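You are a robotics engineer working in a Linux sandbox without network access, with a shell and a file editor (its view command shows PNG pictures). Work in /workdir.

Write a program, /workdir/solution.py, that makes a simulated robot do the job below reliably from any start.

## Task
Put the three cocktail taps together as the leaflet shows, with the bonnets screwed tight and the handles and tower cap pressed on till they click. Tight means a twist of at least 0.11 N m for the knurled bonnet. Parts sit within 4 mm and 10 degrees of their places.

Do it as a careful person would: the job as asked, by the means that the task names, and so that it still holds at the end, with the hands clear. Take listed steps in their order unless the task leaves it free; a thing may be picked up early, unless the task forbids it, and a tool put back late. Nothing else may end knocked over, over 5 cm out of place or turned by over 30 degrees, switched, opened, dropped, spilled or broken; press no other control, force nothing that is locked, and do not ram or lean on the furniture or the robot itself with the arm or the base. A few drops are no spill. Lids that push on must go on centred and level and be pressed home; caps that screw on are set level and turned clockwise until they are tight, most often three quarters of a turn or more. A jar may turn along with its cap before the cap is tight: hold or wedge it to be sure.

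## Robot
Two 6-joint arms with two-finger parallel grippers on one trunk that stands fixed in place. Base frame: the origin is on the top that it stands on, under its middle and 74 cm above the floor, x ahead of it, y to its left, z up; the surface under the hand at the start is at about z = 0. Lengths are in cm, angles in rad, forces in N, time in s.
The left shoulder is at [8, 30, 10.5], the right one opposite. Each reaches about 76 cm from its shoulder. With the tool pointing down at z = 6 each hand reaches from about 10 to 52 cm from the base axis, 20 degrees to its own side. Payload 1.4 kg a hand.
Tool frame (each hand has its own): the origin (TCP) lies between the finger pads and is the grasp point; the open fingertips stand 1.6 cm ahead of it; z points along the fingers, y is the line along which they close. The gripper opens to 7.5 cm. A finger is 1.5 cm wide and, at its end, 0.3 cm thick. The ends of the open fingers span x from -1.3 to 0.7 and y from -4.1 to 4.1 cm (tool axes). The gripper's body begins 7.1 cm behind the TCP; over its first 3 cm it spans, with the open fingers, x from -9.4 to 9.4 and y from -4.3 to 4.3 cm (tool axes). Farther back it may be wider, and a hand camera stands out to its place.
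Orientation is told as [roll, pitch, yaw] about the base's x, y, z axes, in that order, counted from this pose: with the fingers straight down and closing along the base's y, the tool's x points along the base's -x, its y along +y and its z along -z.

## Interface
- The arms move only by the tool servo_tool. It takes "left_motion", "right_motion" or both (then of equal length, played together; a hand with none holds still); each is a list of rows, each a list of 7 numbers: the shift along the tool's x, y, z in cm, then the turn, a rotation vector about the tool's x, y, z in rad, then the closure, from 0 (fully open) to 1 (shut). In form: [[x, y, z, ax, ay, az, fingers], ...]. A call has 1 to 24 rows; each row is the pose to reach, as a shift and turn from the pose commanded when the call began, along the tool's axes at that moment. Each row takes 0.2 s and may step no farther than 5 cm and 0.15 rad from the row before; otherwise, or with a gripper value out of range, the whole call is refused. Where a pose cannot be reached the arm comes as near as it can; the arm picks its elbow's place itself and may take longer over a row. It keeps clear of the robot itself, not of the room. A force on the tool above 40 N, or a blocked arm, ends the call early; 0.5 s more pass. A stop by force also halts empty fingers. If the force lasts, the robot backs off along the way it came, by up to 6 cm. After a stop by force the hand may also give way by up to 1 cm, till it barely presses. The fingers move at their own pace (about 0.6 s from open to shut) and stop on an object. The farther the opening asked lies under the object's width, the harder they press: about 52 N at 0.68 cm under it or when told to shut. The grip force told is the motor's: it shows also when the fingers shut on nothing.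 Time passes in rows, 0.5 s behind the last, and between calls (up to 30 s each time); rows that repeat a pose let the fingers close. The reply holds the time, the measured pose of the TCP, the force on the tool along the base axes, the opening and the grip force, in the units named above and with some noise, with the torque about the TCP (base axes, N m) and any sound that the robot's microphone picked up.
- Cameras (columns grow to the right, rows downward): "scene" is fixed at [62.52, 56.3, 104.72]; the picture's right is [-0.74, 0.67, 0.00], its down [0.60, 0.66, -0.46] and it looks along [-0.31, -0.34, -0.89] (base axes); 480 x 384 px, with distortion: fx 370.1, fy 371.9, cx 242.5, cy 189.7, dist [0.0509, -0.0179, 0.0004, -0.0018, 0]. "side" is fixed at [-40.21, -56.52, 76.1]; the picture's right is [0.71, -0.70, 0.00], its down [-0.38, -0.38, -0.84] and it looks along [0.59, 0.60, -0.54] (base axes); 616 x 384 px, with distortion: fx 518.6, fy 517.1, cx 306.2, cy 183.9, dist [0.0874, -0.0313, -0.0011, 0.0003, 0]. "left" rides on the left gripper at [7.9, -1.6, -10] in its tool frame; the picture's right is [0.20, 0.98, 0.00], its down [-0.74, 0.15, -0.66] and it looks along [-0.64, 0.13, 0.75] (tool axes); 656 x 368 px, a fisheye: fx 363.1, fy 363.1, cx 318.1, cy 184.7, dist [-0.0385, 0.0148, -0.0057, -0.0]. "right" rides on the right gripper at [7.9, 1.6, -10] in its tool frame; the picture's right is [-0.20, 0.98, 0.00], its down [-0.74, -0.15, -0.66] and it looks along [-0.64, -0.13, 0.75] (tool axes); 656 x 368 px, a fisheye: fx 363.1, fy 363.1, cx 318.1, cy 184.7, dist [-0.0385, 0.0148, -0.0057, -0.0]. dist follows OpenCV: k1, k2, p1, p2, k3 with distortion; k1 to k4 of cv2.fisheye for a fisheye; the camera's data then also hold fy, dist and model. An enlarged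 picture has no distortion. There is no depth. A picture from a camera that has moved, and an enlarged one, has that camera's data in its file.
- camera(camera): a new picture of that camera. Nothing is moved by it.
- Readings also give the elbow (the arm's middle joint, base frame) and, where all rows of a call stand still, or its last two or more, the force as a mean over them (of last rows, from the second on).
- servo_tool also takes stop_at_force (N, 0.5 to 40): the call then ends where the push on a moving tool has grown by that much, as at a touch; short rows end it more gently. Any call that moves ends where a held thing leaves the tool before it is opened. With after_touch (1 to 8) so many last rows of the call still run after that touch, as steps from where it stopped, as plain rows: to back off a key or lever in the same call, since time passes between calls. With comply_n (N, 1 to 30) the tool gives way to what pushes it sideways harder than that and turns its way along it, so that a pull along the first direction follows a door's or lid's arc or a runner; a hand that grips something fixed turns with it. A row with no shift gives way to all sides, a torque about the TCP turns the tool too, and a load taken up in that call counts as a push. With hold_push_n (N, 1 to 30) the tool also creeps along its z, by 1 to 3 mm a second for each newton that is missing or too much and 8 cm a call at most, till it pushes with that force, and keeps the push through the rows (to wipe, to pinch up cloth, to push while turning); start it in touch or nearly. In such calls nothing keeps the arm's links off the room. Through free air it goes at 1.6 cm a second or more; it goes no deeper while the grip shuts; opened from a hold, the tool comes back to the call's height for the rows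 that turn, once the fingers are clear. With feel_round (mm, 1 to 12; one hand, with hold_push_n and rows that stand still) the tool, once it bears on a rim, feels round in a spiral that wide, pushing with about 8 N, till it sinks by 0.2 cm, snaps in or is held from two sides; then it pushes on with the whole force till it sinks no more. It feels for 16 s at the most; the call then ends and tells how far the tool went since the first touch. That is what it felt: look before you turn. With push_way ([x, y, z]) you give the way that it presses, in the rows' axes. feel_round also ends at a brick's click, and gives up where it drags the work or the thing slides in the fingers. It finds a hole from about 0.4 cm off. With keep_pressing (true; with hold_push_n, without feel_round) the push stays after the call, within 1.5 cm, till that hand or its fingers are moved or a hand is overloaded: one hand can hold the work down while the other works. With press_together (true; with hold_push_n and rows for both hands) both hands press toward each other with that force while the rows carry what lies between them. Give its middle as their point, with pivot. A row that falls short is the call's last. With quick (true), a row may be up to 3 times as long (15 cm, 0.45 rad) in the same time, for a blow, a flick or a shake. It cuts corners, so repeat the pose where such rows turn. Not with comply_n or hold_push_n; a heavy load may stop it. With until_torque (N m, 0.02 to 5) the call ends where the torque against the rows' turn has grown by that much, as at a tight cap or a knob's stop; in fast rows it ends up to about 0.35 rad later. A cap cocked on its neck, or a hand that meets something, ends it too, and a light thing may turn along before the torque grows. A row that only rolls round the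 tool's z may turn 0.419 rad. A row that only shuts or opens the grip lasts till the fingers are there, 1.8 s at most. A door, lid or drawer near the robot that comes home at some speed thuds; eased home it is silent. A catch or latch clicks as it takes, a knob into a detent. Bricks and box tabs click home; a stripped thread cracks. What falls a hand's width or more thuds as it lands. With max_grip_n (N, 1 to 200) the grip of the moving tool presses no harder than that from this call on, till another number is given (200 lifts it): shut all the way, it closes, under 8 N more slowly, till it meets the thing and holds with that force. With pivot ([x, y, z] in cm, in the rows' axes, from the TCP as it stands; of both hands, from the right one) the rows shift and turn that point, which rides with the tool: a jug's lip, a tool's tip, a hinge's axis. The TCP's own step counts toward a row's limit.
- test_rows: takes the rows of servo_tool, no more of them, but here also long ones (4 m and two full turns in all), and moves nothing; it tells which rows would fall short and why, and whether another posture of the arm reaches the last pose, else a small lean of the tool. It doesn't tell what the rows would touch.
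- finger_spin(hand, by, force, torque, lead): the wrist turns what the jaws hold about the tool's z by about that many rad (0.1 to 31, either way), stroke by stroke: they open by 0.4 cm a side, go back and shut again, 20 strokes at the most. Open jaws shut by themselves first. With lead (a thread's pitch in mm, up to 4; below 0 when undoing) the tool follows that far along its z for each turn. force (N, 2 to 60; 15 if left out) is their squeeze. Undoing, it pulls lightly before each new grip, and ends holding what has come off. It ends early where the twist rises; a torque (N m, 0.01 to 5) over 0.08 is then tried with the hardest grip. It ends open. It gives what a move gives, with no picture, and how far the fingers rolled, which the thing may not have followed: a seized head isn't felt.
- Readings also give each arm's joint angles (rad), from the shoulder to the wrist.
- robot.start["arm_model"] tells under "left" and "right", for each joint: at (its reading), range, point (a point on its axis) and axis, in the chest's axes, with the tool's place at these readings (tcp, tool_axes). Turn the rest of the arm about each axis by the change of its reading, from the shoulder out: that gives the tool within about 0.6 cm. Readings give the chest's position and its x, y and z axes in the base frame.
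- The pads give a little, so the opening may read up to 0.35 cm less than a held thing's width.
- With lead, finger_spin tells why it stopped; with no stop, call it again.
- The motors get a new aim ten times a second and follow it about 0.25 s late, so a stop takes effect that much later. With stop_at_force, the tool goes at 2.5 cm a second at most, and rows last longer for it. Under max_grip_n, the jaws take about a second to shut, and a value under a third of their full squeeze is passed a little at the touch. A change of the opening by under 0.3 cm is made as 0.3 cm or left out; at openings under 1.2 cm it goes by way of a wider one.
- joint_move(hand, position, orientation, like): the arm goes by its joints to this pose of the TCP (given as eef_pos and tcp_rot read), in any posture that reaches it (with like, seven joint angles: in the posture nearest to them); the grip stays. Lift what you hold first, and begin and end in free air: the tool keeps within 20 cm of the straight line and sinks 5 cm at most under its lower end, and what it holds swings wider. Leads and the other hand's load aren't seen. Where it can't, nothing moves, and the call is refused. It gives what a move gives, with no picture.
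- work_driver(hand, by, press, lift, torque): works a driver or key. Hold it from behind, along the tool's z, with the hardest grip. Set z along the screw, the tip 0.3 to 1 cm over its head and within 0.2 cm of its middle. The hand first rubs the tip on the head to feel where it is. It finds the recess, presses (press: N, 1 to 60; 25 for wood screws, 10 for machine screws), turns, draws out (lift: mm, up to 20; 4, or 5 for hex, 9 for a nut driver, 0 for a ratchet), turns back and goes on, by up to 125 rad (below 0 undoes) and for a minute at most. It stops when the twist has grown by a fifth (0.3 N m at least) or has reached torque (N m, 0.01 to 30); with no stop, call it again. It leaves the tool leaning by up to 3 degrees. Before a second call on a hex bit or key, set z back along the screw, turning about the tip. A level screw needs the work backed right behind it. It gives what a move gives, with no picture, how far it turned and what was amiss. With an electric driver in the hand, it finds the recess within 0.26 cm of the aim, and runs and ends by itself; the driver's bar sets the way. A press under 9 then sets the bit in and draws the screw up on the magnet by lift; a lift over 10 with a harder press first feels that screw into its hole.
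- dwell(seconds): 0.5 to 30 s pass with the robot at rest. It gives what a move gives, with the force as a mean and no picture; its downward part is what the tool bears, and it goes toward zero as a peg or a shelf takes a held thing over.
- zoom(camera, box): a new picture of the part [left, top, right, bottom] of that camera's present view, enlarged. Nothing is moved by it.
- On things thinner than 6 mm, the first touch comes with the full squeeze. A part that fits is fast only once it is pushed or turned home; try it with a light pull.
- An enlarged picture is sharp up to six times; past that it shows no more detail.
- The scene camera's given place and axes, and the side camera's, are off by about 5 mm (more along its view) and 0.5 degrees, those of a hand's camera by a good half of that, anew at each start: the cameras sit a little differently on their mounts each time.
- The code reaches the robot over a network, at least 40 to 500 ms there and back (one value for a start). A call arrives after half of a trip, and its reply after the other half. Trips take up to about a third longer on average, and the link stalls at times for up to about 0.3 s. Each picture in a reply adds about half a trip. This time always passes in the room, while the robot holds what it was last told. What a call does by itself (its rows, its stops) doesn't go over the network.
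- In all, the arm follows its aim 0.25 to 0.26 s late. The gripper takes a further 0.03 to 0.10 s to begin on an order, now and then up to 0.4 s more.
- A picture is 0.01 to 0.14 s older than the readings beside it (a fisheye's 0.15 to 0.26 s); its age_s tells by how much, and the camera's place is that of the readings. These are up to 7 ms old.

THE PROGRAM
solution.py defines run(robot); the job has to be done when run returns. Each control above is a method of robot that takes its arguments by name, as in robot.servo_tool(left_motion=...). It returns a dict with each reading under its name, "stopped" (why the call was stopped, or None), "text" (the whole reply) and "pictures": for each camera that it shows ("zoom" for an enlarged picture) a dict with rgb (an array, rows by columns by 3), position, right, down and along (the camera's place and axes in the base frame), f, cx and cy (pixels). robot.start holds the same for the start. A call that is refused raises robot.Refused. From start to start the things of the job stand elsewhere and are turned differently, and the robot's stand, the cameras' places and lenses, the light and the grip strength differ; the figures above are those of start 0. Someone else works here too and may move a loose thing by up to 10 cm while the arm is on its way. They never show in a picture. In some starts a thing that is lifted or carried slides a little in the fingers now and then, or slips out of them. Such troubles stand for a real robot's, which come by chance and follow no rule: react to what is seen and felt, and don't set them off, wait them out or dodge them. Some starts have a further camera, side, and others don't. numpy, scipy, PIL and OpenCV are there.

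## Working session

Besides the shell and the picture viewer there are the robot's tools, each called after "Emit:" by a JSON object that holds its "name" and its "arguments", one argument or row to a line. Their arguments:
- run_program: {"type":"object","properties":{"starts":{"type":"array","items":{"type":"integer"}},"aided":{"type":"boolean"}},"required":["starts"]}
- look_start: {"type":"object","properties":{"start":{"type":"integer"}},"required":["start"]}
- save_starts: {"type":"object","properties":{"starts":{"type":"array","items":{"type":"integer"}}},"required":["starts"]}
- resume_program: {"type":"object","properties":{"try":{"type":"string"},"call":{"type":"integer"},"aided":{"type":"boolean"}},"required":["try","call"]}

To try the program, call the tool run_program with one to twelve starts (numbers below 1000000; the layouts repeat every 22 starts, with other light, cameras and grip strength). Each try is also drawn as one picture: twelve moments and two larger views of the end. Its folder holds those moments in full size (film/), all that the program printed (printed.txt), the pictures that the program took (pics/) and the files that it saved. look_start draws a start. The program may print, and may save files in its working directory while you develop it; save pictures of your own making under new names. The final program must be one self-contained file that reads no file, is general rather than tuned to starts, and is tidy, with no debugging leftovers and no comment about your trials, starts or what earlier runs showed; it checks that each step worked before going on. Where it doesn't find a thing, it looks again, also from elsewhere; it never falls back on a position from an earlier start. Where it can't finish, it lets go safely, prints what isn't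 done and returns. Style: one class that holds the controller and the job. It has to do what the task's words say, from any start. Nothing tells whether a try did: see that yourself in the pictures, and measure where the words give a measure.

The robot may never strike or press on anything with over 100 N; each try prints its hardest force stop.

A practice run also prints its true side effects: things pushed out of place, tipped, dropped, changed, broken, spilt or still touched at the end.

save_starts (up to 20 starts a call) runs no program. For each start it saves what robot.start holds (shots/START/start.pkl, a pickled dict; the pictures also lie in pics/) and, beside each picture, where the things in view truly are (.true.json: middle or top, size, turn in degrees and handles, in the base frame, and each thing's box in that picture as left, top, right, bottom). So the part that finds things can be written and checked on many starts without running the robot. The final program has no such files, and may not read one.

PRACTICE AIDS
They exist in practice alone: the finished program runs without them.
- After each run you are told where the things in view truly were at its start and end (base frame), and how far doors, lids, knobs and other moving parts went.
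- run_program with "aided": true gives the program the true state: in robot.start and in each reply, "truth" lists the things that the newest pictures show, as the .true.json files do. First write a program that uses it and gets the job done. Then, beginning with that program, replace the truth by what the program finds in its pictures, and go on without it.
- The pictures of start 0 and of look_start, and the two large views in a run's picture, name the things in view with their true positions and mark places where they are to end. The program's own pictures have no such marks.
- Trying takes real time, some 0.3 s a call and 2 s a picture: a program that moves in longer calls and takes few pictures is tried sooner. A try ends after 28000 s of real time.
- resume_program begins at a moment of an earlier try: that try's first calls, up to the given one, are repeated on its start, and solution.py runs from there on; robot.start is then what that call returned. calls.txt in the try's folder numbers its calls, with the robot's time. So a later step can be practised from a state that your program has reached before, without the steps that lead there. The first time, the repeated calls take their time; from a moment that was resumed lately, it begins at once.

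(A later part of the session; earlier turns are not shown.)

```bash
cd /workdir && sed -n 249,287p src/f_work.py; cat src/g_job.py
```

```text
            thing.lost, thing.fell, thing.placed = True, True, False
            raise Setback("the %s does not show where it was put" % thing.kind)
        thing.pose = seen.pose
        return False

    def put(self, arm, place):
        """Carries the held thing to a place, sets it there and lets go."""
        thing = arm.held
        part = PARTS[thing.kind]
        place = self.grips(arm, thing, place, [thing.hold], True)[1][0] @ inv(thing.hold.pose)
        pose = place @ inv(thing.grip)
        self.use(arm)
        self.travel(arm, self.joints_for(arm, shift(z=part.lift) @ pose))
        if place[2, 3] > 10:
            self.insert(arm, place)
        else:
            if thing.kind != "tray":
                self.measure_grip(arm)
            if part.aside and place[2, 3] > 0.3:
                self.sight_place(arm, pose[:3, 3])
            pose = place @ inv(thing.grip)
            self.approach(arm, pose, (1.5, 0.5, 0.25), 0.08)
            self.slide(arm, shift(z=-0.25) @ pose, step=0.25, stop_at_force=8)
        self.release(arm, place)

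    def set_aside(self, arm):
        """Stands the held thing on a free spot of the table."""
        thing = arm.held
        hold = altered(thing.hold, pose=inv(thing.grip))
        pose = max((self.grips(arm, thing, place, [hold]) for place in self.clear_spots(thing, RESTS[thing.kind][:2])),
                   key=lambda option: option[0][0])[1][0]
        self.use(arm)
        self.travel(arm, self.joints_for(arm, shift(z=3) @ pose))
        self.slide(arm, shift(z=-0.3) @ pose, step=0.3, stop_at_force=10)
        self.release(arm, pose @ thing.grip)
        thing.lost = thing.fell = True

    def insert(self, arm, place):
        """Lowers the held thing into or onto its place. If it stays on a rim, it is tried a little nearer and farther."""

    # ------------------------------------------------------------ the job

    def next_move(self, kind, goal):
        """The best move toward a goal of any loose thing of a kind. One that sits on the tower comes first."""
        things = [thing for thing in self.things if thing.kind == kind and not (thing.done or thing.lost)]
        return max((self.plan(thing, goal) for thing in list(filter(self.on_tower, things)) or things),
                   key=lambda move: move.value, default=Record(value=-99, thing=None))

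    def best_order(self, step):
        """The order of a step's parts in which they are least in each other's way."""
        options = []
        for order in permutations(step):
            before, values = [dict(vars(thing)) for thing in self.things], []
            for kind, goal in order:
                move = self.next_move(kind, goal)
                values.append(move.value)
                if move.value > -9:
                    move.thing.pose, move.thing.done = goal, True
            for thing, state in zip(self.things, before):
                vars(thing).update(state)
            options.append((min(values) + 0.2 * sum(values), order))
            if min(values) > 2:
                break
        return max(options, key=lambda option: option[0])[1]

    def one(self, kind):
        return next(thing for thing in self.things if thing.kind == kind)

    def place_for(self, kind, goal):
        """The grate's place goes by where the tray has settled."""
        return levelled(self.one("tray").pose, goal[2, 3]) if kind == "grate" else goal

    def bring(self, kind, goal):
        """Carries a thing of a kind to its goal, by way of stations where it has to be taken anew."""
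        for _ in range(16):
            if self.piece and self.piece.placed:
                return
            for thing in self.missing(["stocked rack", kind]):
                if thing.lost:
                    self.find_again(thing)
            if not any(arm.held for arm in self.arms):
                move = self.next_move(kind, self.place_for(kind, goal))
                self.piece = move.thing
                if move.value < -9:
                    if any(arm.barred for arm in self.arms):
                        self.unbar()
                    elif self.piece:
                        self.piece.shoved = True
                        self.shove(self.piece, goal)
                    continue
                if kind == "grate" and self.piece.shoved:       # the hand has passed close by the tray
                    self.piece.shoved = False
                    self.push_home(self.one("tray"), STEPS[0][0][1])
                    continue
                self.piece.move = move
                self.fetch(move.arm, move.thing, move.hold)
            self.sounds, move = [], self.piece.move
            self.put(move.arm, move.place)
            self.piece.placed = move.final
        raise Setback("the %s does not get to its place" % kind)

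    def check_seat(self, thing, goal):
        """Makes sure that a small thing sits in its place."""
        for arm in [arm for arm in self.arms if norm((self.tool(arm) - goal)[:3, 3]) < 15] + [None]:
            arm = arm or self.face(thing)
            self.sight_place(arm, goal[:3, 3] + Z * PARTS[thing.kind].depth)
            if self.sight_on_tower(arm, thing):
                break
        else:
            thing.lost, thing.fell, thing.placed = True, True, False
            raise Setback("the %s does not show in its place" % thing.kind)
        if thing.pose[2, 3] > goal[2, 3] + 0.7 or thing.pose[2, 2] < np.cos(12 * DEG):
            thing.placed = False
            raise Setback("the %s has not sunk into its place" % thing.kind)
        thing.pose = goal

    def fasten(self, thing, goal):
        part = PARTS[thing.kind]
        if part.aside:
            self.push_home(thing, self.place_for(thing.kind, goal))
        else:
            self.check_seat(thing, goal)
            if thing.kind == "bonnet":
                self.screw(thing, goal)
            if part.click and not self.clicked():
                self.press_home(thing)
            thing.pose = shift(z=-THREAD * (thing.kind == "bonnet")) @ goal
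        thing.done = True

    def free_hands(self, loaded_too):
        for arm in self.arms:
            if arm.held is None and arm.squeeze is not None:
                self.open_to(arm, min(max(arm.width, self.reply[arm.name + "_width"] + 1), 7.5))
                self.withdraw(arm)
            elif arm.held and loaded_too:
                self.set_aside(arm)

    def mount(self, kind, goal):
        """Brings a thing of a kind to its goal and makes it fast there."""
        self.unbar()

        def attempt(n):
            self.free_hands(n % 3 == 2)
            self.bring(kind, goal)
            self.fasten(self.piece, goal)

        if not self.persist(attempt, 12):
            raise Setback("the %s could not be mounted" % kind)
        self.piece = None
        self.todo = [(k, place) for k, place in self.todo if k != kind or norm((place - goal)[:3, 3]) > 2]

    def unbar(self):
        for arm in self.arms:
            arm.barred = []

    def persist(self, attempt, times):
        """Makes numbered attempts till one gets through. Gives whether one did."""
        for n in range(times):
            unseen = list(self.unseen)
            try:
                attempt(n)
                return True
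            except TROUBLES as trouble:
                self.unseen = unseen
                self.report(trouble)
        return False

    def report(self, trouble):
        print("Setback:", trouble)

    def get_ready(self, attempt):
        """Draws the arms back, each time to another side, and finds the tower."""
        for arm in self.arms:
            q, goal = self.joints(arm), self.parking(arm) * [1 - attempt, 1, 1, 1, 1, 1]
            self.swing(arm, [q, np.r_[q[0], goal[1:]], goal])
        self.find_tower()

    def assemble(self, attempt):
        for step in STEPS:
            for kind, goal in self.best_order(step):
                self.mount(kind, goal)

    def stand_back(self, attempt):
        """Sets down what a hand still holds, at last just where it is, and takes both hands clear."""
        for arm in self.arms:
            if arm.held and attempt > 1:
                self.slide(arm, shift(z=-self.pose_of(arm.held)[2, 3]) @ self.tool(arm), stop_at_force=10)
                self.release(arm, self.pose_of(arm.held))
        self.free_hands(True)
        self.use(None)

    def work(self):
        if self.persist(self.get_ready, 3) and self.persist(self.survey, 4):
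            self.persist(self.assemble, 1)
        self.persist(self.stand_back, 4)
        if self.todo:
            print("Not done:", ", ".join(kind + " badge" * (kind in BADGES) for kind, _ in self.todo))
        else:
            print("All parts are mounted.")


def run(robot):
    TapAssembly(robot).work()
```

```bash
cd /workdir && sed -n 95,284p src/c_shapes.py
```

```text
                 lines=sides($rima, $rimb, h) + sides(a, b, $trayl),
                 soft=frame(-$trayc, $trayc, -$trayd, $trayd, 0.15))


def grate_shape():
    a, b, h = $ga, $gb, $gh
    bars = shape(solids=[block((-a, -b, 0.8), (a, b, h))]
                 + [block((x - 0.2, -b, 0), (x + 0.2, b, h)) for x in (a - 0.2, 0.2 - a)],
                 lines=frame(-a, a, -b, b, h) + [((x, -b, 0), (x, b, 0)) for x in (a, -a)]
                 + [((-3.5, y + d, h), (3.5, y + d, h)) for y in np.linspace(-$gs, $gs, 18) for d in ($gw, -$gw)],
                 paint=[("dark", (x, y, h)) for x in (-3, 0, 3) for y in np.linspace(-10.5, 10.5, 8)])
    tab = rounded((-$gta, -$gtb, h), ($gta, $gtb, $gtz), 0.1)
    return altered(joined((np.eye(4), bars), (shift(y=$gty), tab), (shift(y=-$gty), tab)), pitch=2 * $gs / 17)


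def band(colour, r, *heights):
    """Paint all round a turned shape."""
    return [(colour, (r * np.cos(a), r * np.sin(a), z)) for a in np.arange(6) * 60 * DEG for z in heights]


def leaflet_shape():
    corners = [(0, -21, 0.3), (0, 21, 0.3), (14.85, 21, 26), (14.85, -21, 26)]
    return shape(solids=[ConvexHull(corners + [(17, 21, 0), (17, -21, 0)]).equations * [1, 1, 1, -1]],
                 lines=zip(corners, corners[1:] + corners[:1]),
                 paint=[("white", (14.85 * k, y, 0.4 + 25.7 * k)) for k in (0.03, 0.5, 0.97) for y in (-20, -9, 9, 20)])


SHAPES = {
    "leaflet": leaflet_shape(),
    "tower": tower_shape(), "rack": rack_shape(), "tray": tray_shape(), "grate": grate_shape(),
    **{colour: badge_shape(colour) for colour in BADGES},
    "cap": lathe([(0, 0), ($c0r, 0), ($c0r, $c0z), ($c1r, $c0z), ($c1r, $c1z), ($c2r, $c2z), (0.5, $c3z), (0, $c3z)],
                 band("brass", 1.7, 2.7) + band("brass", 2.7, 1.4)),
    "lever": lathe([(0, 0), ($l0r, 0), ($l1r, $l1z), ($l1r, $l2z), ($l2r, $l3z), ($l2r, $l4z), ($l3r, 4.6), (0, 4.6)]),
    "bush": lathe([(0, 0), ($ur, 0), ($ur3, $uz), ($ur2, $uH), ($uh, $uH), ($uh, 0.9)],
                  [("white", (x, y, 1.0)) for x in (-0.5, 0.5) for y in (-0.5, 0.5)]),
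    "bonnet": lathe([(0, 0), ($nr, 0), ($nr, $nz), ($nr2, 2.2), ($nh, 2.2), ($nh, 2.0)], [("dark", Z * 2.2)]),
    "handle": lathe([(0, 0), ($h0r, 0), ($h0r, $h0z), ($h1r, $h0z), ($h2r, $h2z), ($h3r, $h3z), ($h4r, $h4z),
                     ($h5r, $h5z), (0.3, 8.2), (0, 8.2)], band("brown", 1.1, 4.5, 6, 7.2)),
}
SHAPES["stocked rack"] = joined((np.eye(4), SHAPES["rack"]), *[
    (shift(x, y, 1.4), altered(SHAPES[kind], paint=[])) for y in RACK_ROW
    for x, kind in ((0, "red"), (5.2, "handle"))])
HULLS = {kind: hull(s, 1.5) for kind, s in SHAPES.items()}
BOUNDS = {kind: np.percentile(hull(s, 0.2), (0, 100), axis=0) + [[-0.5], [0.5]] for kind, s in SHAPES.items()}
# How a thing may lie once it has fallen, and how high the tops are on which it may land.
RESTS = {kind: [toppled(SHAPES[kind], a * DEG) for a in angles] for kind, angles in {
    "tray": (0,), "grate": (0,), "cap": (0, 90, 180), "bonnet": (0, 90, 180), "bush": (0, 90), "lever": (0, 94.4),
    "handle": (0, 86.6), **dict.fromkeys(BADGES, (0, 90))}.items()}
TOPS = {"tower": PLATE_Z, "rack": 1.4, "tray": 0.15, "grate": 1.5}
# What a fit has to reach to count: the share of its edges found, its colours, and the share of it that shows.
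PROOF = {"leaflet": (0.72, 0.4, 0.5), "stocked rack": (0.68, 0.35, 0.55), "grate": (0.7, 0, 0.45),
         "tray": (0.66, 0, 0.6), "cap": (0.65, 0.5, 0.45), "bush": (0.6, 0.5, 0.7), "bonnet": (0.52, 0, 0.75),
         "lever": (0.5, 0, 0.5), "handle": (0.6, 0, 0.5), **dict.fromkeys(BADGES, (0.55, 0.3, 0.5))}
# The things on the table, the most striking first, and the score from which a place is worth a closer look.
LIKELY = {"leaflet": 0.4, "stocked rack": 0.38, "grate": 0.42, "tray": 0.42, "cap": 0.42, "bush": 0.55, "bonnet": 0.25}
RANK = {kind: i for i, kind in enumerate(LIKELY)}
TABLE = np.array([[-46.0, -52.0], [32.0, 58.0]])       # the top about the tower; walls stand behind and to the left
SPOTS = np.mgrid[TABLE[0, 0]:TABLE[1, 0] + 1:2, TABLE[0, 1]:TABLE[1, 1] + 1:2, 0:1][..., 0].transpose(1, 2, 0)


def thing_at(kind, pose):
    return Record(kind=kind, pose=pose, lost=pose is None, fell=False, tumbled=False, shoved=False, placed=False,
                  done=False)


def is_round(kind, pose):
    """Whether a thing at a pose is the same however it is turned on the table."""
    return kind in ROUND and abs(pose[2, 2]) > 0.7


def alike(kind, pose):
    """The poses at which a thing lies as it does at the given one."""
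    poses = pose @ turn(2, np.arange(0, 360, 10 if kind in ROUND else 180) * DEG)
    if kind == "bush" and pose[2, 2] < 0.7:
        return np.vstack([poses, poses @ shift(z=1) @ turn(1, np.pi)])
    return poses[:1] if kind in BADGES and pose[2, 2] > 0.7 else poses


def covers(thing, points):
    """Which points lie within the outline of a thing, seen from above."""
    back = inv(levelled(thing.pose, 0))
    outer, local = apply(back @ thing.pose, HULLS[thing.kind])[:, :2], apply(back, points)[:, :2]
    return ((local > outer.min(0) - 0.5) & (local < outer.max(0) + 0.5)).all(1)


def propped(kind, pose, out, rise, overhang=0.0):
    """The pose of a lying thing once that side of it which lies toward out rests on something."""
    flat = levelled(pose, 0)
    points = apply(inv(flat) @ pose, HULLS[kind])
    hinge = out * (points @ out).min() + Z * points[:, 2].min()
    slope = np.arctan(rise / (np.ptp(points @ out) - overhang))
    return flat @ twist(np.r_[hinge, np.cross(out, Z) * slope]) @ shift(*-hinge) @ inv(flat) @ pose


def middle_of(kind, pose):
    return apply(pose, BOUNDS[kind].mean(0))


def pushes(kind, pose):
    """Where a fingertip can move a thing along, which way it presses there, and the ways it can then go.
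    On a flat top it drags the thing."""
    flat = levelled(pose, 0)[:3, :3]
    ways = turn(2, np.arange(12) * 30 * DEG)[:, :3, :3] @ flat
    points = apply(pose, hull(SHAPES[kind], 0.3))
    foot = np.r_[middle_of(kind, pose)[:2], points[:, 2].min() + 0.1]
    sides = [(apply(pose, spot), flat @ way) for spot, way in PARTS[kind].faces] or [
        (foot + R[:, 0] * local[np.abs(local[:, 1]) < 1, 0].min(), R[:, 0]) for R in ways for local in [(points - foot) @ R]]
    tops = [apply(pose, (x, y, 1.5)) for x in (-3.1, 3.1) for y in (-10.2, 10.2) if kind == "grate"]
    if kind in BADGES and abs(pose[2, 2]) < 0.3:
        tops = [apply(pose, 4 * Z) + 0.3 * Z]
    return [(spot, way, [way]) for spot, way in sides] + [(spot, -Z, ways[:, :, 0]) for spot in tops]


def pushed(kind, pose, spot, way, step=1.5):
    """The poses that a thing goes through as a spot on it is moved along, step by step."""
    while True:
        lever = (spot - middle_of(kind, pose)) * [1, 1, 0]
        angle = np.cross(lever, way)[2] * step / (GYRATION ** 2 + lever @ lever)
        pose, spot = shift(*spot + step * way) @ turn(2, angle) @ shift(*-spot) @ pose, spot + step * way
        yield pose


def holds(spot, width, tilts, best, yaws=(0,), bite=0.1, floor=0.12, margin=2.2, cost=0.0, out=0 * X):
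    """Ways to hold a thing, with the fingers reaching past a spot on it by bite, but no lower than floor.
    out leads away from the thing where it is held by a wall."""
    ways = []
    for tilt, yaw in product(tilts, yaws):
        pose = shift(*spot) @ pointing(tilt, yaw) @ shift(-np.clip(tilt / 100, -0.3, 0.15), 0, bite - 1.6)
        lowest = apply(pose, [(0.6, 0, 1.6), (-0.65, 0, 1.5), (-1.3, 0, 0.7)])[:, 2].min()
        ways.append(Record(pose=shift(z=max(floor - lowest, 0)) @ pose, width=width, opening=min(width + margin, 7.5),
                           cost=cost + 0.03 * abs(tilt - best), out=out, low=False))
    return ways


def rescue(kind, height, width, yaws=(0, 180), margin=2.2):
    """Ways to pick up a thing that has fallen over, at a height on its axis."""
    return [altered(hold, pose=inv(rest) @ hold.pose, low=spot[2] < 1)
            for rest in RESTS[kind][1:] for spot in [apply(rest, height * Z)]
            for hold in holds(spot, width, range(-50, 55, 10), 0, yaws, min(spot[2], 1.2), 0.08, margin)]


def both_sides(ways):
    return ways + [altered(hold, pose=turn(2, np.pi) @ hold.pose, out=-hold.out) for hold in ways]


def faces(spots, normal, thickness):
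    """Where a wall, and its like at the other side of a thing, can be pushed: (spot, way)."""
    return [(np.multiply(spot, (k, k, 1)) - way * thickness / 2, way)
            for spot in spots for k in (1, -1) for way in (normal, -normal)]


def part(holds, squeeze, depth, lift, rescue=(), aside=0.0, faces=(), click=False):
    """depth: how far it goes in. lift: how far it is raised to be carried. aside: how far beside its place
    it is set down, to be pushed there."""
    return Record(holds=holds, squeeze=squeeze, depth=depth, lift=lift, rescue=list(rescue), aside=aside, faces=faces,
                  click=click)


GYRATION = 7.0      # how far from their middle the friction of the tray and the grate acts
LOW, STEEP = range(-30, 50, 10), (-40, -30, -20, -10, 0, 10, *range(20, 65, 5), 70)
PARTS = {
    "tray": part(both_sides(holds((0, 11.87, 0), 0.35, LOW, 10, (0, 180), floor=0.65, cost=0.5, out=Y)
                            + [hold for y in (0, -8, 8) for hold in holds(
                                (4.37, y, 0), 0.35, LOW, 10, (90, -90), floor=0.65, cost=abs(y) / 5, out=X)]),
                 200, 0.63, 3.0, aside=3.7,
                 faces=faces([(4.35, y, 1.15) for y in (0, -3, 3, -9, 9)], X, 0.3) + faces([(0, 11.85, 1.15)], Y, 0.3)),
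    "grate": part(both_sides(holds((0, 11, 1.85), 1.05, LOW, 15, (0, 180), floor=1.7, out=Y)), 200, 1.8, 3.0, aside=4.0,
                  faces=faces([(0, 11, 2.1)], Y, 1.04) + faces([(0, 11, 2.1)], X, 2.4)
                  + faces([(0, 1, 0.75), (0, 10, 0.75)], X, 8.1)),
    "cap": part(holds(0.9 * Z, 5.4, STEEP, 20), 60, 0.95, 3.0, rescue("cap", 1.5, 5.4), click=True),
    "lever": part(holds(2.4 * Z, 0.8, range(15, 80, 5), 25, bite=0.3), 40, 1.6, 3.6, rescue("lever", 2.9, 0.8)),
    "bush": part(holds(0.38 * Z, 1.9, (*STEEP, 57), 25), 25, 3.0, 4.4, rescue("bush", 0.65, 1.9)),
    "bonnet": part(holds(0.4 * Z, 2.9, STEEP, 25) + holds(1.2 * Z, 2.9, (56, 58), 25), 40, 3.3, 4.9,
                   rescue("bonnet", 1.0, 2.9)),
    "handle": part(holds(5.2 * Z, 2.36, range(25, 75, 5), 35, bite=0.6), 60, 1.5, 4.0, rescue("handle", 5.8, 2.36),
                   click=True),
    **dict.fromkeys(BADGES, part(
        holds(3.6 * Z, 0.62, range(25, 75, 5), 35, (90, -90))
        + [altered(hold, pose=shift(z=-0.9) @ hold.pose)
           for hold in holds(4.0 * Z, 5.0, range(25, 95, 5), 35, (0, 180), 1.4, margin=1.3)],
        40, 1.4, 3.6, rescue("red", 4.0, 5.0, (0, 25, -25, 45, -45, 180, 155, -155, 135, -135), 1.6)))}

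# The leaflet's steps, each a list of parts with their places.
TAP_PARTS = {"lever": 17.8, "bush": 19.4, "bonnet": 19.1, "handle": 20.9}
THREAD = 0.5        # how far a bonnet sinks as it is screwed down
STROKE_STEP = 7.5 * DEG
STEPS = [[("tray", shift(SEAT_X, 0, PLATE_Z))], [("grate", shift(SEAT_X, 0, 1.0))], [("cap", shift(z=19.0))],
         [(colour, shift(SLOT_X, y, 18.6)) for colour, y in zip(BADGES, TAPS)]] \
    + [[(kind, shift(NECK_X, y, z)) for y in taps] for taps in (TAPS[:1], TAPS[1:]) for kind, z in TAP_PARTS.items()]
```

```bash
cd /workdir && cat lg.sh; W=190 ./lg.sh 044_start97 1700 1900 | head -120
```

```text
#!/bin/bash
# lg.sh RUNDIRPATTERN [from-call] [to-call]
for d in runs/$1*; do echo "=== $d"; grep -v "INSPECT.*\(scene\|side\)\|scan \|learn " $d/log.txt | awk -v a=${2:-0} -v b=${3:-99999} '{ if (match($0,/^\[[0-9]+ /)) n=substr($0,2,RLENGTH-2)+0; if (n>=a && n<=b) print }' | sed 's/  */ /g; s/\[ /[/g' | cut -c1-${W:-200}; done
=== runs/044_start97
[1701 6531s] INSPECT orange left sure match 0.77 paint 0.43 share 0.83 own 0.31 n 224 at [7.53 -33.33 1.54] -17.07 tilt 0.38
[1704 6536s] approach off mm [-0.3 0.2 0.8] deg [-0.1 0.1 -0.1] F [-0.5, -0.1, 1.2] T [0.05, -0.06, 0.02] w 2.85 0.0
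[1706 6541s] lifted off mm [0. 0. 0.] deg [-0. 0. -0.] F [0.7, -0.6, -1.4] T [-0.03, -0.01, 0.0] w 0.71 46.0
[1706 6541s] carry orange 44 48 top 23.37 tilt 1.96 cpu 0.5
[1708 6545s] measure_grip match 0.69 277 moved mm [-0. 1.1 3.2] deg [-6.8 0.3 -1. ]
[1709 6545s] measure_grip match 0.69 284 moved mm [-0.2 1. -0.1] deg [-1.9 -0.2 0. ]
[1711 6550s] sight_place match 0.65 295 moved mm [-0.3 -1.9 1.8] deg [0.7 -0.8 -0.4]
[1711 6550s] CROSS orange left hand [51.2 -4.67 23.31] z [-0.02 0.95] true [50.6, -4.7, 23.4] [19.8, 27.0] -179.0 8
[1714 6554s] approach off mm [-0. 0.1 -0.1] deg [0.2 -0.1 -0.1] F [2.6, -2.5, 1.7] T [0.04, 0.03, -0.03] w 0.71 45.8
[1715 6557s] low off mm [-0.9 2.3 12.3] deg [2.1 -1. 1.3] F [-0.7, -0.9, 5.5] T [0.11, 0.0, -0.01] w 0.71 45.7
[1715 6557s] true [50.5, -4.4, 23.1] [19.4, 26.8] -178.0 12
[1717 6564s] low off mm [-0.1 2.2 10.3] deg [1.8 -1.4 1. ] F [-3.4, 3.9, 5.8] T [0.09, -0.18, 0.05] w 0.71 45.9
[1717 6564s] true [50.6, -4.4, 23.1] [19.4, 26.8] -178.0 12
[1718 6564s] measure_grip match 0.74 216 moved mm [0.1 -0.2 -0.2] deg [0.4 0.4 -0.2]
[1720 6567s] measure_grip match 0.72 227 moved mm [0.2 -1.5 -0. ] deg [0. -0.1 0.1]
[1722 6570s] sight_place match 0.7 322 moved mm [-0.6 1. -0.6] deg [-0. -0.1 0.6]
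[1722 6570s] CROSS orange left hand [50.63 -4.53 23.03] z [0. 0.94] true [50.2, -4.5, 23.1] [19.6, 26.7] 180.0 7
[1727 6577s] approach off mm [-0.4 -0.3 1.7] deg [-0.1 0.1 -0. ] F [-0.8, 1.6, -1.4] T [-0.04, -0.04, -0.01] w 0.71 45.6
[1728 6579s] low off mm [0. 3.3 13.3] deg [2.3 -1.3 1.3] F [-0.5, -1.6, 6.1] T [0.11, 0.01, 0.05] w 0.71 45.9
[1728 6579s] true [51.0, -4.4, 23.2] [19.5, 26.9] -177.0 12
[1730 6587s] low off mm [0. 2.3 11.1] deg [1.8 -1.3 0.9] F [-4.5, 2.9, 9.0] T [0.1, -0.09, 0.09] w 0.71 45.9
[1730 6587s] true [50.9, -4.4, 23.2] [19.5, 26.9] -177.0 12
[1731 6587s] measure_grip match 0.73 217 moved mm [0. -0.1 -0.1] deg [0.2 0.2 -0.1]
[1733 6589s] measure_grip match 0.71 229 moved mm [-0. 0. 0.1] deg [-0.8 -0.1 0.1]
[1735 6592s] sight_place match 0.64 317 moved mm [0.8 -1.2 0.1] deg [0. 0.2 -0.1]
[1735 6592s] CROSS orange left hand [50.83 -4.46 23. ] z [-0. 0.95] true [50.4, -4.4, 23.1] [19.6, 26.7] -180.0 8
[1740 6599s] approach off mm [0.2 -0.3 0.3] deg [0.3 -0. -0. ] F [-0.4, -0.2, -1.5] T [-0.04, -0.05, 0.0] w 0.71 45.5
[1741 6602s] low off mm [-1.5 2.7 12.5] deg [1.9 -1.5 1.1] F [-1.0, 0.7, 5.1] T [0.09, 0.04, -0.01] w 0.71 46.2
[1741 6602s] true [50.6, -4.4, 23.1] [19.4, 26.8] -177.0 12
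[1743 6609s] low off mm [-0.5 2.5 10.8] deg [1.8 -1.4 1. ] F [-3.9, 2.4, 7.4] T [0.09, -0.1, 0.05] w 0.71 46.3
[1743 6609s] true [50.6, -4.4, 23.1] [19.4, 26.9] -177.0 12
[1744 6609s] measure_grip match 0.73 217 moved mm [-0. 0.2 0. ] deg [0.4 0. -0.1]
[1746 6612s] measure_grip match 0.71 225 moved mm [0. -0. -0.] deg [0.6 0.1 0. ]
[1748 6614s] sight_place match 0.67 329 moved mm [0.5 0.3 -0.5] deg [-0.2 -0.2 0. ]
[1748 6614s] CROSS orange left hand [50.56 -4.55 22.84] z [-0.01 0.94] true [50.1, -4.5, 22.9] [19.4, 26.4] -180.0 6
[1753 6622s] approach off mm [-0.2 -0.1 1.6] deg [0.3 0. -0.1] F [1.0, -0.3, 0.3] T [0.01, 0.05, -0.07] w 0.71 46.0
[1754 6624s] low off mm [1.4 4.9 14.6] deg [2.9 -2.6 0.9] F [0.8, -1.6, 6.9] T [0.06, -0.03, 0.0] w 0.71 45.8
[1754 6624s] true [51.3, -4.8, 23.3] [19.6, 27.0] -177.0 12
[1756 6632s] low off mm [0.7 2.8 12.5] deg [2.1 -1.8 0.8] F [-2.2, 2.4, 7.0] T [0.05, -0.12, 0.06] w 0.71 45.8
[1756 6632s] true [51.0, -4.6, 23.3] [19.7, 27.0] -177.0 12
[1757 6632s] measure_grip match 0.73 224 moved mm [0. -0. 0.] deg [-0.1 -0.1 -0. ]
[1759 6634s] measure_grip match 0.72 228 moved mm [0. -0.1 -0.2] deg [1.1 0. 0. ]
[1761 6637s] sight_place match 0.71 389 moved mm [-1.1 0.6 -1.1] deg [-0.4 0.3 0.1]
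[1761 6637s] CROSS orange left hand [50.59 -4.52 22.95] z [-0.01 0.94] true [50.2, -4.5, 23.0] [19.5, 26.5] -180.0 5
[1766 6644s] approach off mm [-0. -0.1 1.3] deg [0.1 0.1 0.2] F [-1.6, 3.5, -2.1] T [-0.03, 0.02, 0.0] w 0.71 45.4
[1767 6647s] low off mm [-0.9 3.2 13.7] deg [2.7 -1.9 1.3] F [-0.6, -0.7, 6.9] T [0.09, 0.01, 0.02] w 0.71 46.3
[1767 6647s] true [50.6, -4.4, 23.2] [19.5, 26.8] -177.0 11
[1769 6654s] low off mm [0.1 3. 11.7] deg [2.1 -1.7 0.7] F [-3.2, 1.8, 10.2] T [0.11, -0.11, 0.03] w 0.71 46.0
[1769 6654s] true [50.6, -4.4, 23.2] [19.5, 26.8] -177.0 10
[1770 6654s] measure_grip match 0.75 218 moved mm [-0. 0.7 -0.1] deg [6.2 -0.3 0.1]
[1771 6654s] measure_grip match 0.77 220 moved mm [0. -0. -0.2] deg [2. 0.2 0.1]
[1772 6657s] SETBACK the orange does not go in true [50.6, -4.5, 23.2] [19.7, 26.7] -179.0 6
[1772 6657s] checkpoint setback 8011
[1772 6657s] carry orange 19 19 top 22.93 tilt 6.96 cpu 0.5
[1774 6659s] measure_grip match 0.7 286 moved mm [0. -0.6 0.6] deg [-8.4 0.1 0.8]
[1775 6659s] measure_grip match 0.72 281 moved mm [0. -0. 0.1] deg [-0.6 -0. 0. ]
[1777 6663s] sight_place match 0.7 367 moved mm [0.5 -0.3 1.5] deg [0. -0.1 -0.6]
[1777 6663s] CROSS orange left hand [51.03 -4.43 23.38] z [-0.02 0.95] true [50.7, -4.4, 23.4] [19.9, 27.0] -179.0 7
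[1782 6670s] approach off mm [-0.1 0. 1.7] deg [0.1 -0.2 -0. ] F [-0.3, 0.0, -0.5] T [0.01, 0.0, 0.04] w 0.71 45.7
[1783 6673s] low off mm [-0.5 3.9 12.8] deg [2.5 -1.5 1. ] F [-0.6, 0.4, 7.2] T [0.13, 0.03, 0.0] w 0.71 46.0
[1783 6673s] true [50.9, -4.4, 23.2] [19.5, 26.9] -178.0 11
[1785 6680s] low off mm [-0.4 2.4 10.8] deg [1.7 -1.2 0.5] F [-2.5, -0.5, 10.3] T [0.16, -0.07, 0.06] w 0.71 45.8
[1785 6680s] true [50.8, -4.4, 23.2] [19.5, 26.8] -178.0 11
[1786 6680s] measure_grip match 0.74 219 moved mm [-0. 0.2 0.1] deg [0. 0.4 -0.1]
[1788 6683s] measure_grip match 0.71 224 moved mm [0. -0. -0.] deg [0.5 -0.1 0. ]
[1790 6685s] sight_place match 0.71 371 moved mm [0.3 -0.5 -0.9] deg [-0. 0.3 -0. ]
[1790 6685s] CROSS orange left hand [50.77 -4.5 23.13] z [-0.01 0.94] true [50.4, -4.5, 23.2] [19.7, 26.7] 180.0 6
[1795 6692s] approach off mm [-0.6 0.2 -1.7] deg [0. 0.1 -0. ] F [1.7, -2.3, 1.2] T [0.02, 0.04, 0.02] w 0.71 45.6
[1796 6695s] low off mm [0.6 3.2 14.5] deg [2.7 -1.5 1.3] F [0.4, -0.7, 6.5] T [0.08, -0.02, 0.02] w 0.71 46.0
[1796 6695s] true [51.1, -4.5, 23.2] [19.6, 26.9] -178.0 11
[1798 6702s] low off mm [0.6 2.1 12. ] deg [2. -1.4 0.7] F [-2.9, 1.3, 9.2] T [0.18, -0.03, -0.03] w 0.71 46.6
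[1798 6702s] true [50.9, -4.4, 23.2] [19.6, 26.9] -178.0 10
[1799 6702s] measure_grip match 0.73 223 moved mm [-0. -0.1 -0. ] deg [0. 0.1 -0. ]
[1801 6705s] measure_grip match 0.7 224 moved mm [0. 0.7 -0.4] deg [8.8 -0.1 -0.2]
[1802 6705s] measure_grip match 0.72 231 moved mm [0. -0.6 0.5] deg [-8.2 0. 0.2]
[1804 6708s] sight_place match 0.71 377 moved mm [0.3 -0.1 -0.3] deg [-0. -0.6 0.6]
[1804 6708s] CROSS orange left hand [50.82 -4.49 23.13] z [-0.01 0.94] true [50.4, -4.4, 23.2] [19.7, 26.6] -180.0 6
[1809 6715s] approach off mm [-0. -0.6 2.5] deg [0.1 -0. 0.1] F [-2.2, 3.1, -2.2] T [-0.05, -0.01, -0.03] w 0.71 45.8
[1810 6718s] low off mm [-1.2 4.4 13.9] deg [2.8 -1.5 1.7] F [-0.8, -0.9, 7.3] T [0.09, 0.0, 0.03] w 0.71 45.8
[1810 6718s] true [50.8, -4.4, 23.2] [19.5, 26.8] -177.0 11
[1812 6726s] low off mm [0. 2.4 11.9] deg [2. -1.2 1. ] F [-0.8, 1.1, 10.9] T [0.16, -0.1, 0.11] w 0.71 46.1
[1812 6726s] true [50.7, -4.4, 23.2] [19.5, 26.8] -177.0 10
[1813 6726s] measure_grip match 0.75 217 moved mm [0.1 0.1 -0.6] deg [6.2 -0.3 0.2]
[1814 6726s] measure_grip match 0.76 218 moved mm [0. -0.1 -0.2] deg [2. 0.2 0. ]
[1816 6729s] measure_grip match 0.72 226 moved mm [-0.1 0.8 0.4] deg [-0. 0.3 -0.1]
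[1818 6731s] sight_place match 0.68 438 moved mm [0.9 0.2 0.6] deg [-0.2 0.6 -0.4]
[1818 6731s] CROSS orange left hand [51.08 -4.44 22.69] z [-0.01 0.88] true [50.6, -4.4, 22.7] [19.3, 26.1] -179.0 3
[1823 6738s] approach off mm [0.3 0.4 -1.8] deg [0. -0.2 -0.1] F [1.7, -2.5, 1.0] T [0.0, -0.01, 0.0] w 0.71 45.9
[1824 6741s] low off mm [2.1 5.4 14.5] deg [2.9 -1.7 1. ] F [0.4, -1.2, 7.4] T [0.05, 0.06, -0.01] w 0.71 45.7
[1824 6741s] true [51.2, -4.9, 23.3] [19.9, 26.6] -178.0 3
[1826 6748s] low off mm [1. 2. 11.8] deg [2.7 -1.6 0.6] F [-1.9, 0.1, 13.8] T [0.1, 0.08, -0.01] w 0.71 46.3
[1826 6748s] true [50.9, -4.8, 23.3] [19.9, 26.6] -178.0 3
[1827 6748s] measure_grip match 0.71 223 moved mm [0.1 -0.2 -0.1] deg [0. -0. 0.]
[1829 6751s] measure_grip match 0.72 230 moved mm [-0. -0. -0.1] deg [0.7 0.1 0.1]
[1831 6753s] sight_place match 0.69 427 moved mm [-0.3 0. -0. ] deg [0. 0. -0.]
[1831 6753s] CROSS orange left hand [51.04 -4.48 23.03] z [-0.02 0.87] true [50.6, -4.5, 23.1] [19.7, 26.4] -179.0 3
[1833 6757s] approach off mm [-2.2 -3.5 -2.8] deg [-0.7 0.6 -0.1] F [-2.2, 1.6, -1.2] T [-0.05, -0.02, 0.01] w 0.71 46.1
[1834 6759s] > {'stop_at_force': 10} ['stopped in row 6 (left hand): FORCE']
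[1834 6759s] low off mm [-1.9 2.5 17.4] deg [1.8 -0.7 0.9] F [-3.4, 3.4, -2.0] T [-0.01, -0.06, 0.02] w 0.71 45.9
[1834 6759s] true [50.3, -4.5, 23.4] [20.1, 26.7] -179.0 2
[1836 6766s] > {'stop_at_force': 10} ['stopped in row 7 (left hand): FORCE']
[1836 6766s] low off mm [0.7 4.1 16.5] deg [2.8 -1.6 0.8] F [-4.1, 3.9, -2.6] T [-0.01, -0.07, 0.03] w 0.71 45.8
[1836 6766s] true [50.5, -4.8, 23.4] [20.0, 26.7] -179.0 3
[1837 6766s] measure_grip match 0.72 254 moved mm [-0.1 1. 0.5] deg [-0. 0. -0.3]
[1838 6768s] SETBACK the orange does not go in true [50.3, -4.9, 24.0] [20.7, 27.3] -180.0 2
[1838 6768s] checkpoint setback 8155
[1838 6768s] carry orange 71 85 top 23.88 tilt 7.43 cpu 1.0
[1841 6779s] low off mm [0.5 0.6 3.2] deg [0.4 -0.4 -0.4] F [-0.4, -0.1, 3.6] T [0.02, 0.04, 0.06] w 0.71 46.2
[1841 6779s] true [31.4, -0.2, 3.3] [0.0, 6.5] 91.0 1
[1841 6779s] release off mm [0.5 0.6 0.2] deg [0.4 -0.4 -0.4] F [-0.4, -0.1, 3.6] T [0.02, 0.04, 0.06] w 0.71 46.2
[1841 6779s] true [31.4, -0.2, 3.3] [0.0, 6.5] 91.0 1
[1843 6782s] FIND orange
[1847 6791s] SCAN 1847 left orange 3
[1848 6791s] INSPECT orange left sure match 0.77 paint 0.67 share 1.01 own 0.61 n 148 at [-7.44 -19.22 0.89] 90.5 tilt 25.24
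[1850 6807s] INSPECT orange left sure match 0.69 paint 1.0 share 1.0 own 0.43 n 267 at [-8.19 -19.28 0.25] 90.23 tilt 12.38
[1850 6807s] FOUND orange 29 [31.77 -0.38 3.42] tilt 12.38 true [31.4, -0.2, 3.3] [0.0, 6.5] 90.0 0
[1850 6807s] fetch orange right tilt 50.0 w 0.62 [0. 0. 0.]
[1854 6818s] INSPECT orange right sure match 0.57 paint 0.4 share 1.0 own 0.4 n 267 at [-5.8 -19.52 0.69] 86.14 tilt 23.74
[1857 6823s] approach off mm [-0.5 0.2 -0. ] deg [-0.1 -0.1 -0.2] F [0.5, -0.5, 0.2] T [0.01, 0.03, 0.03] w 2.81 0.0
```

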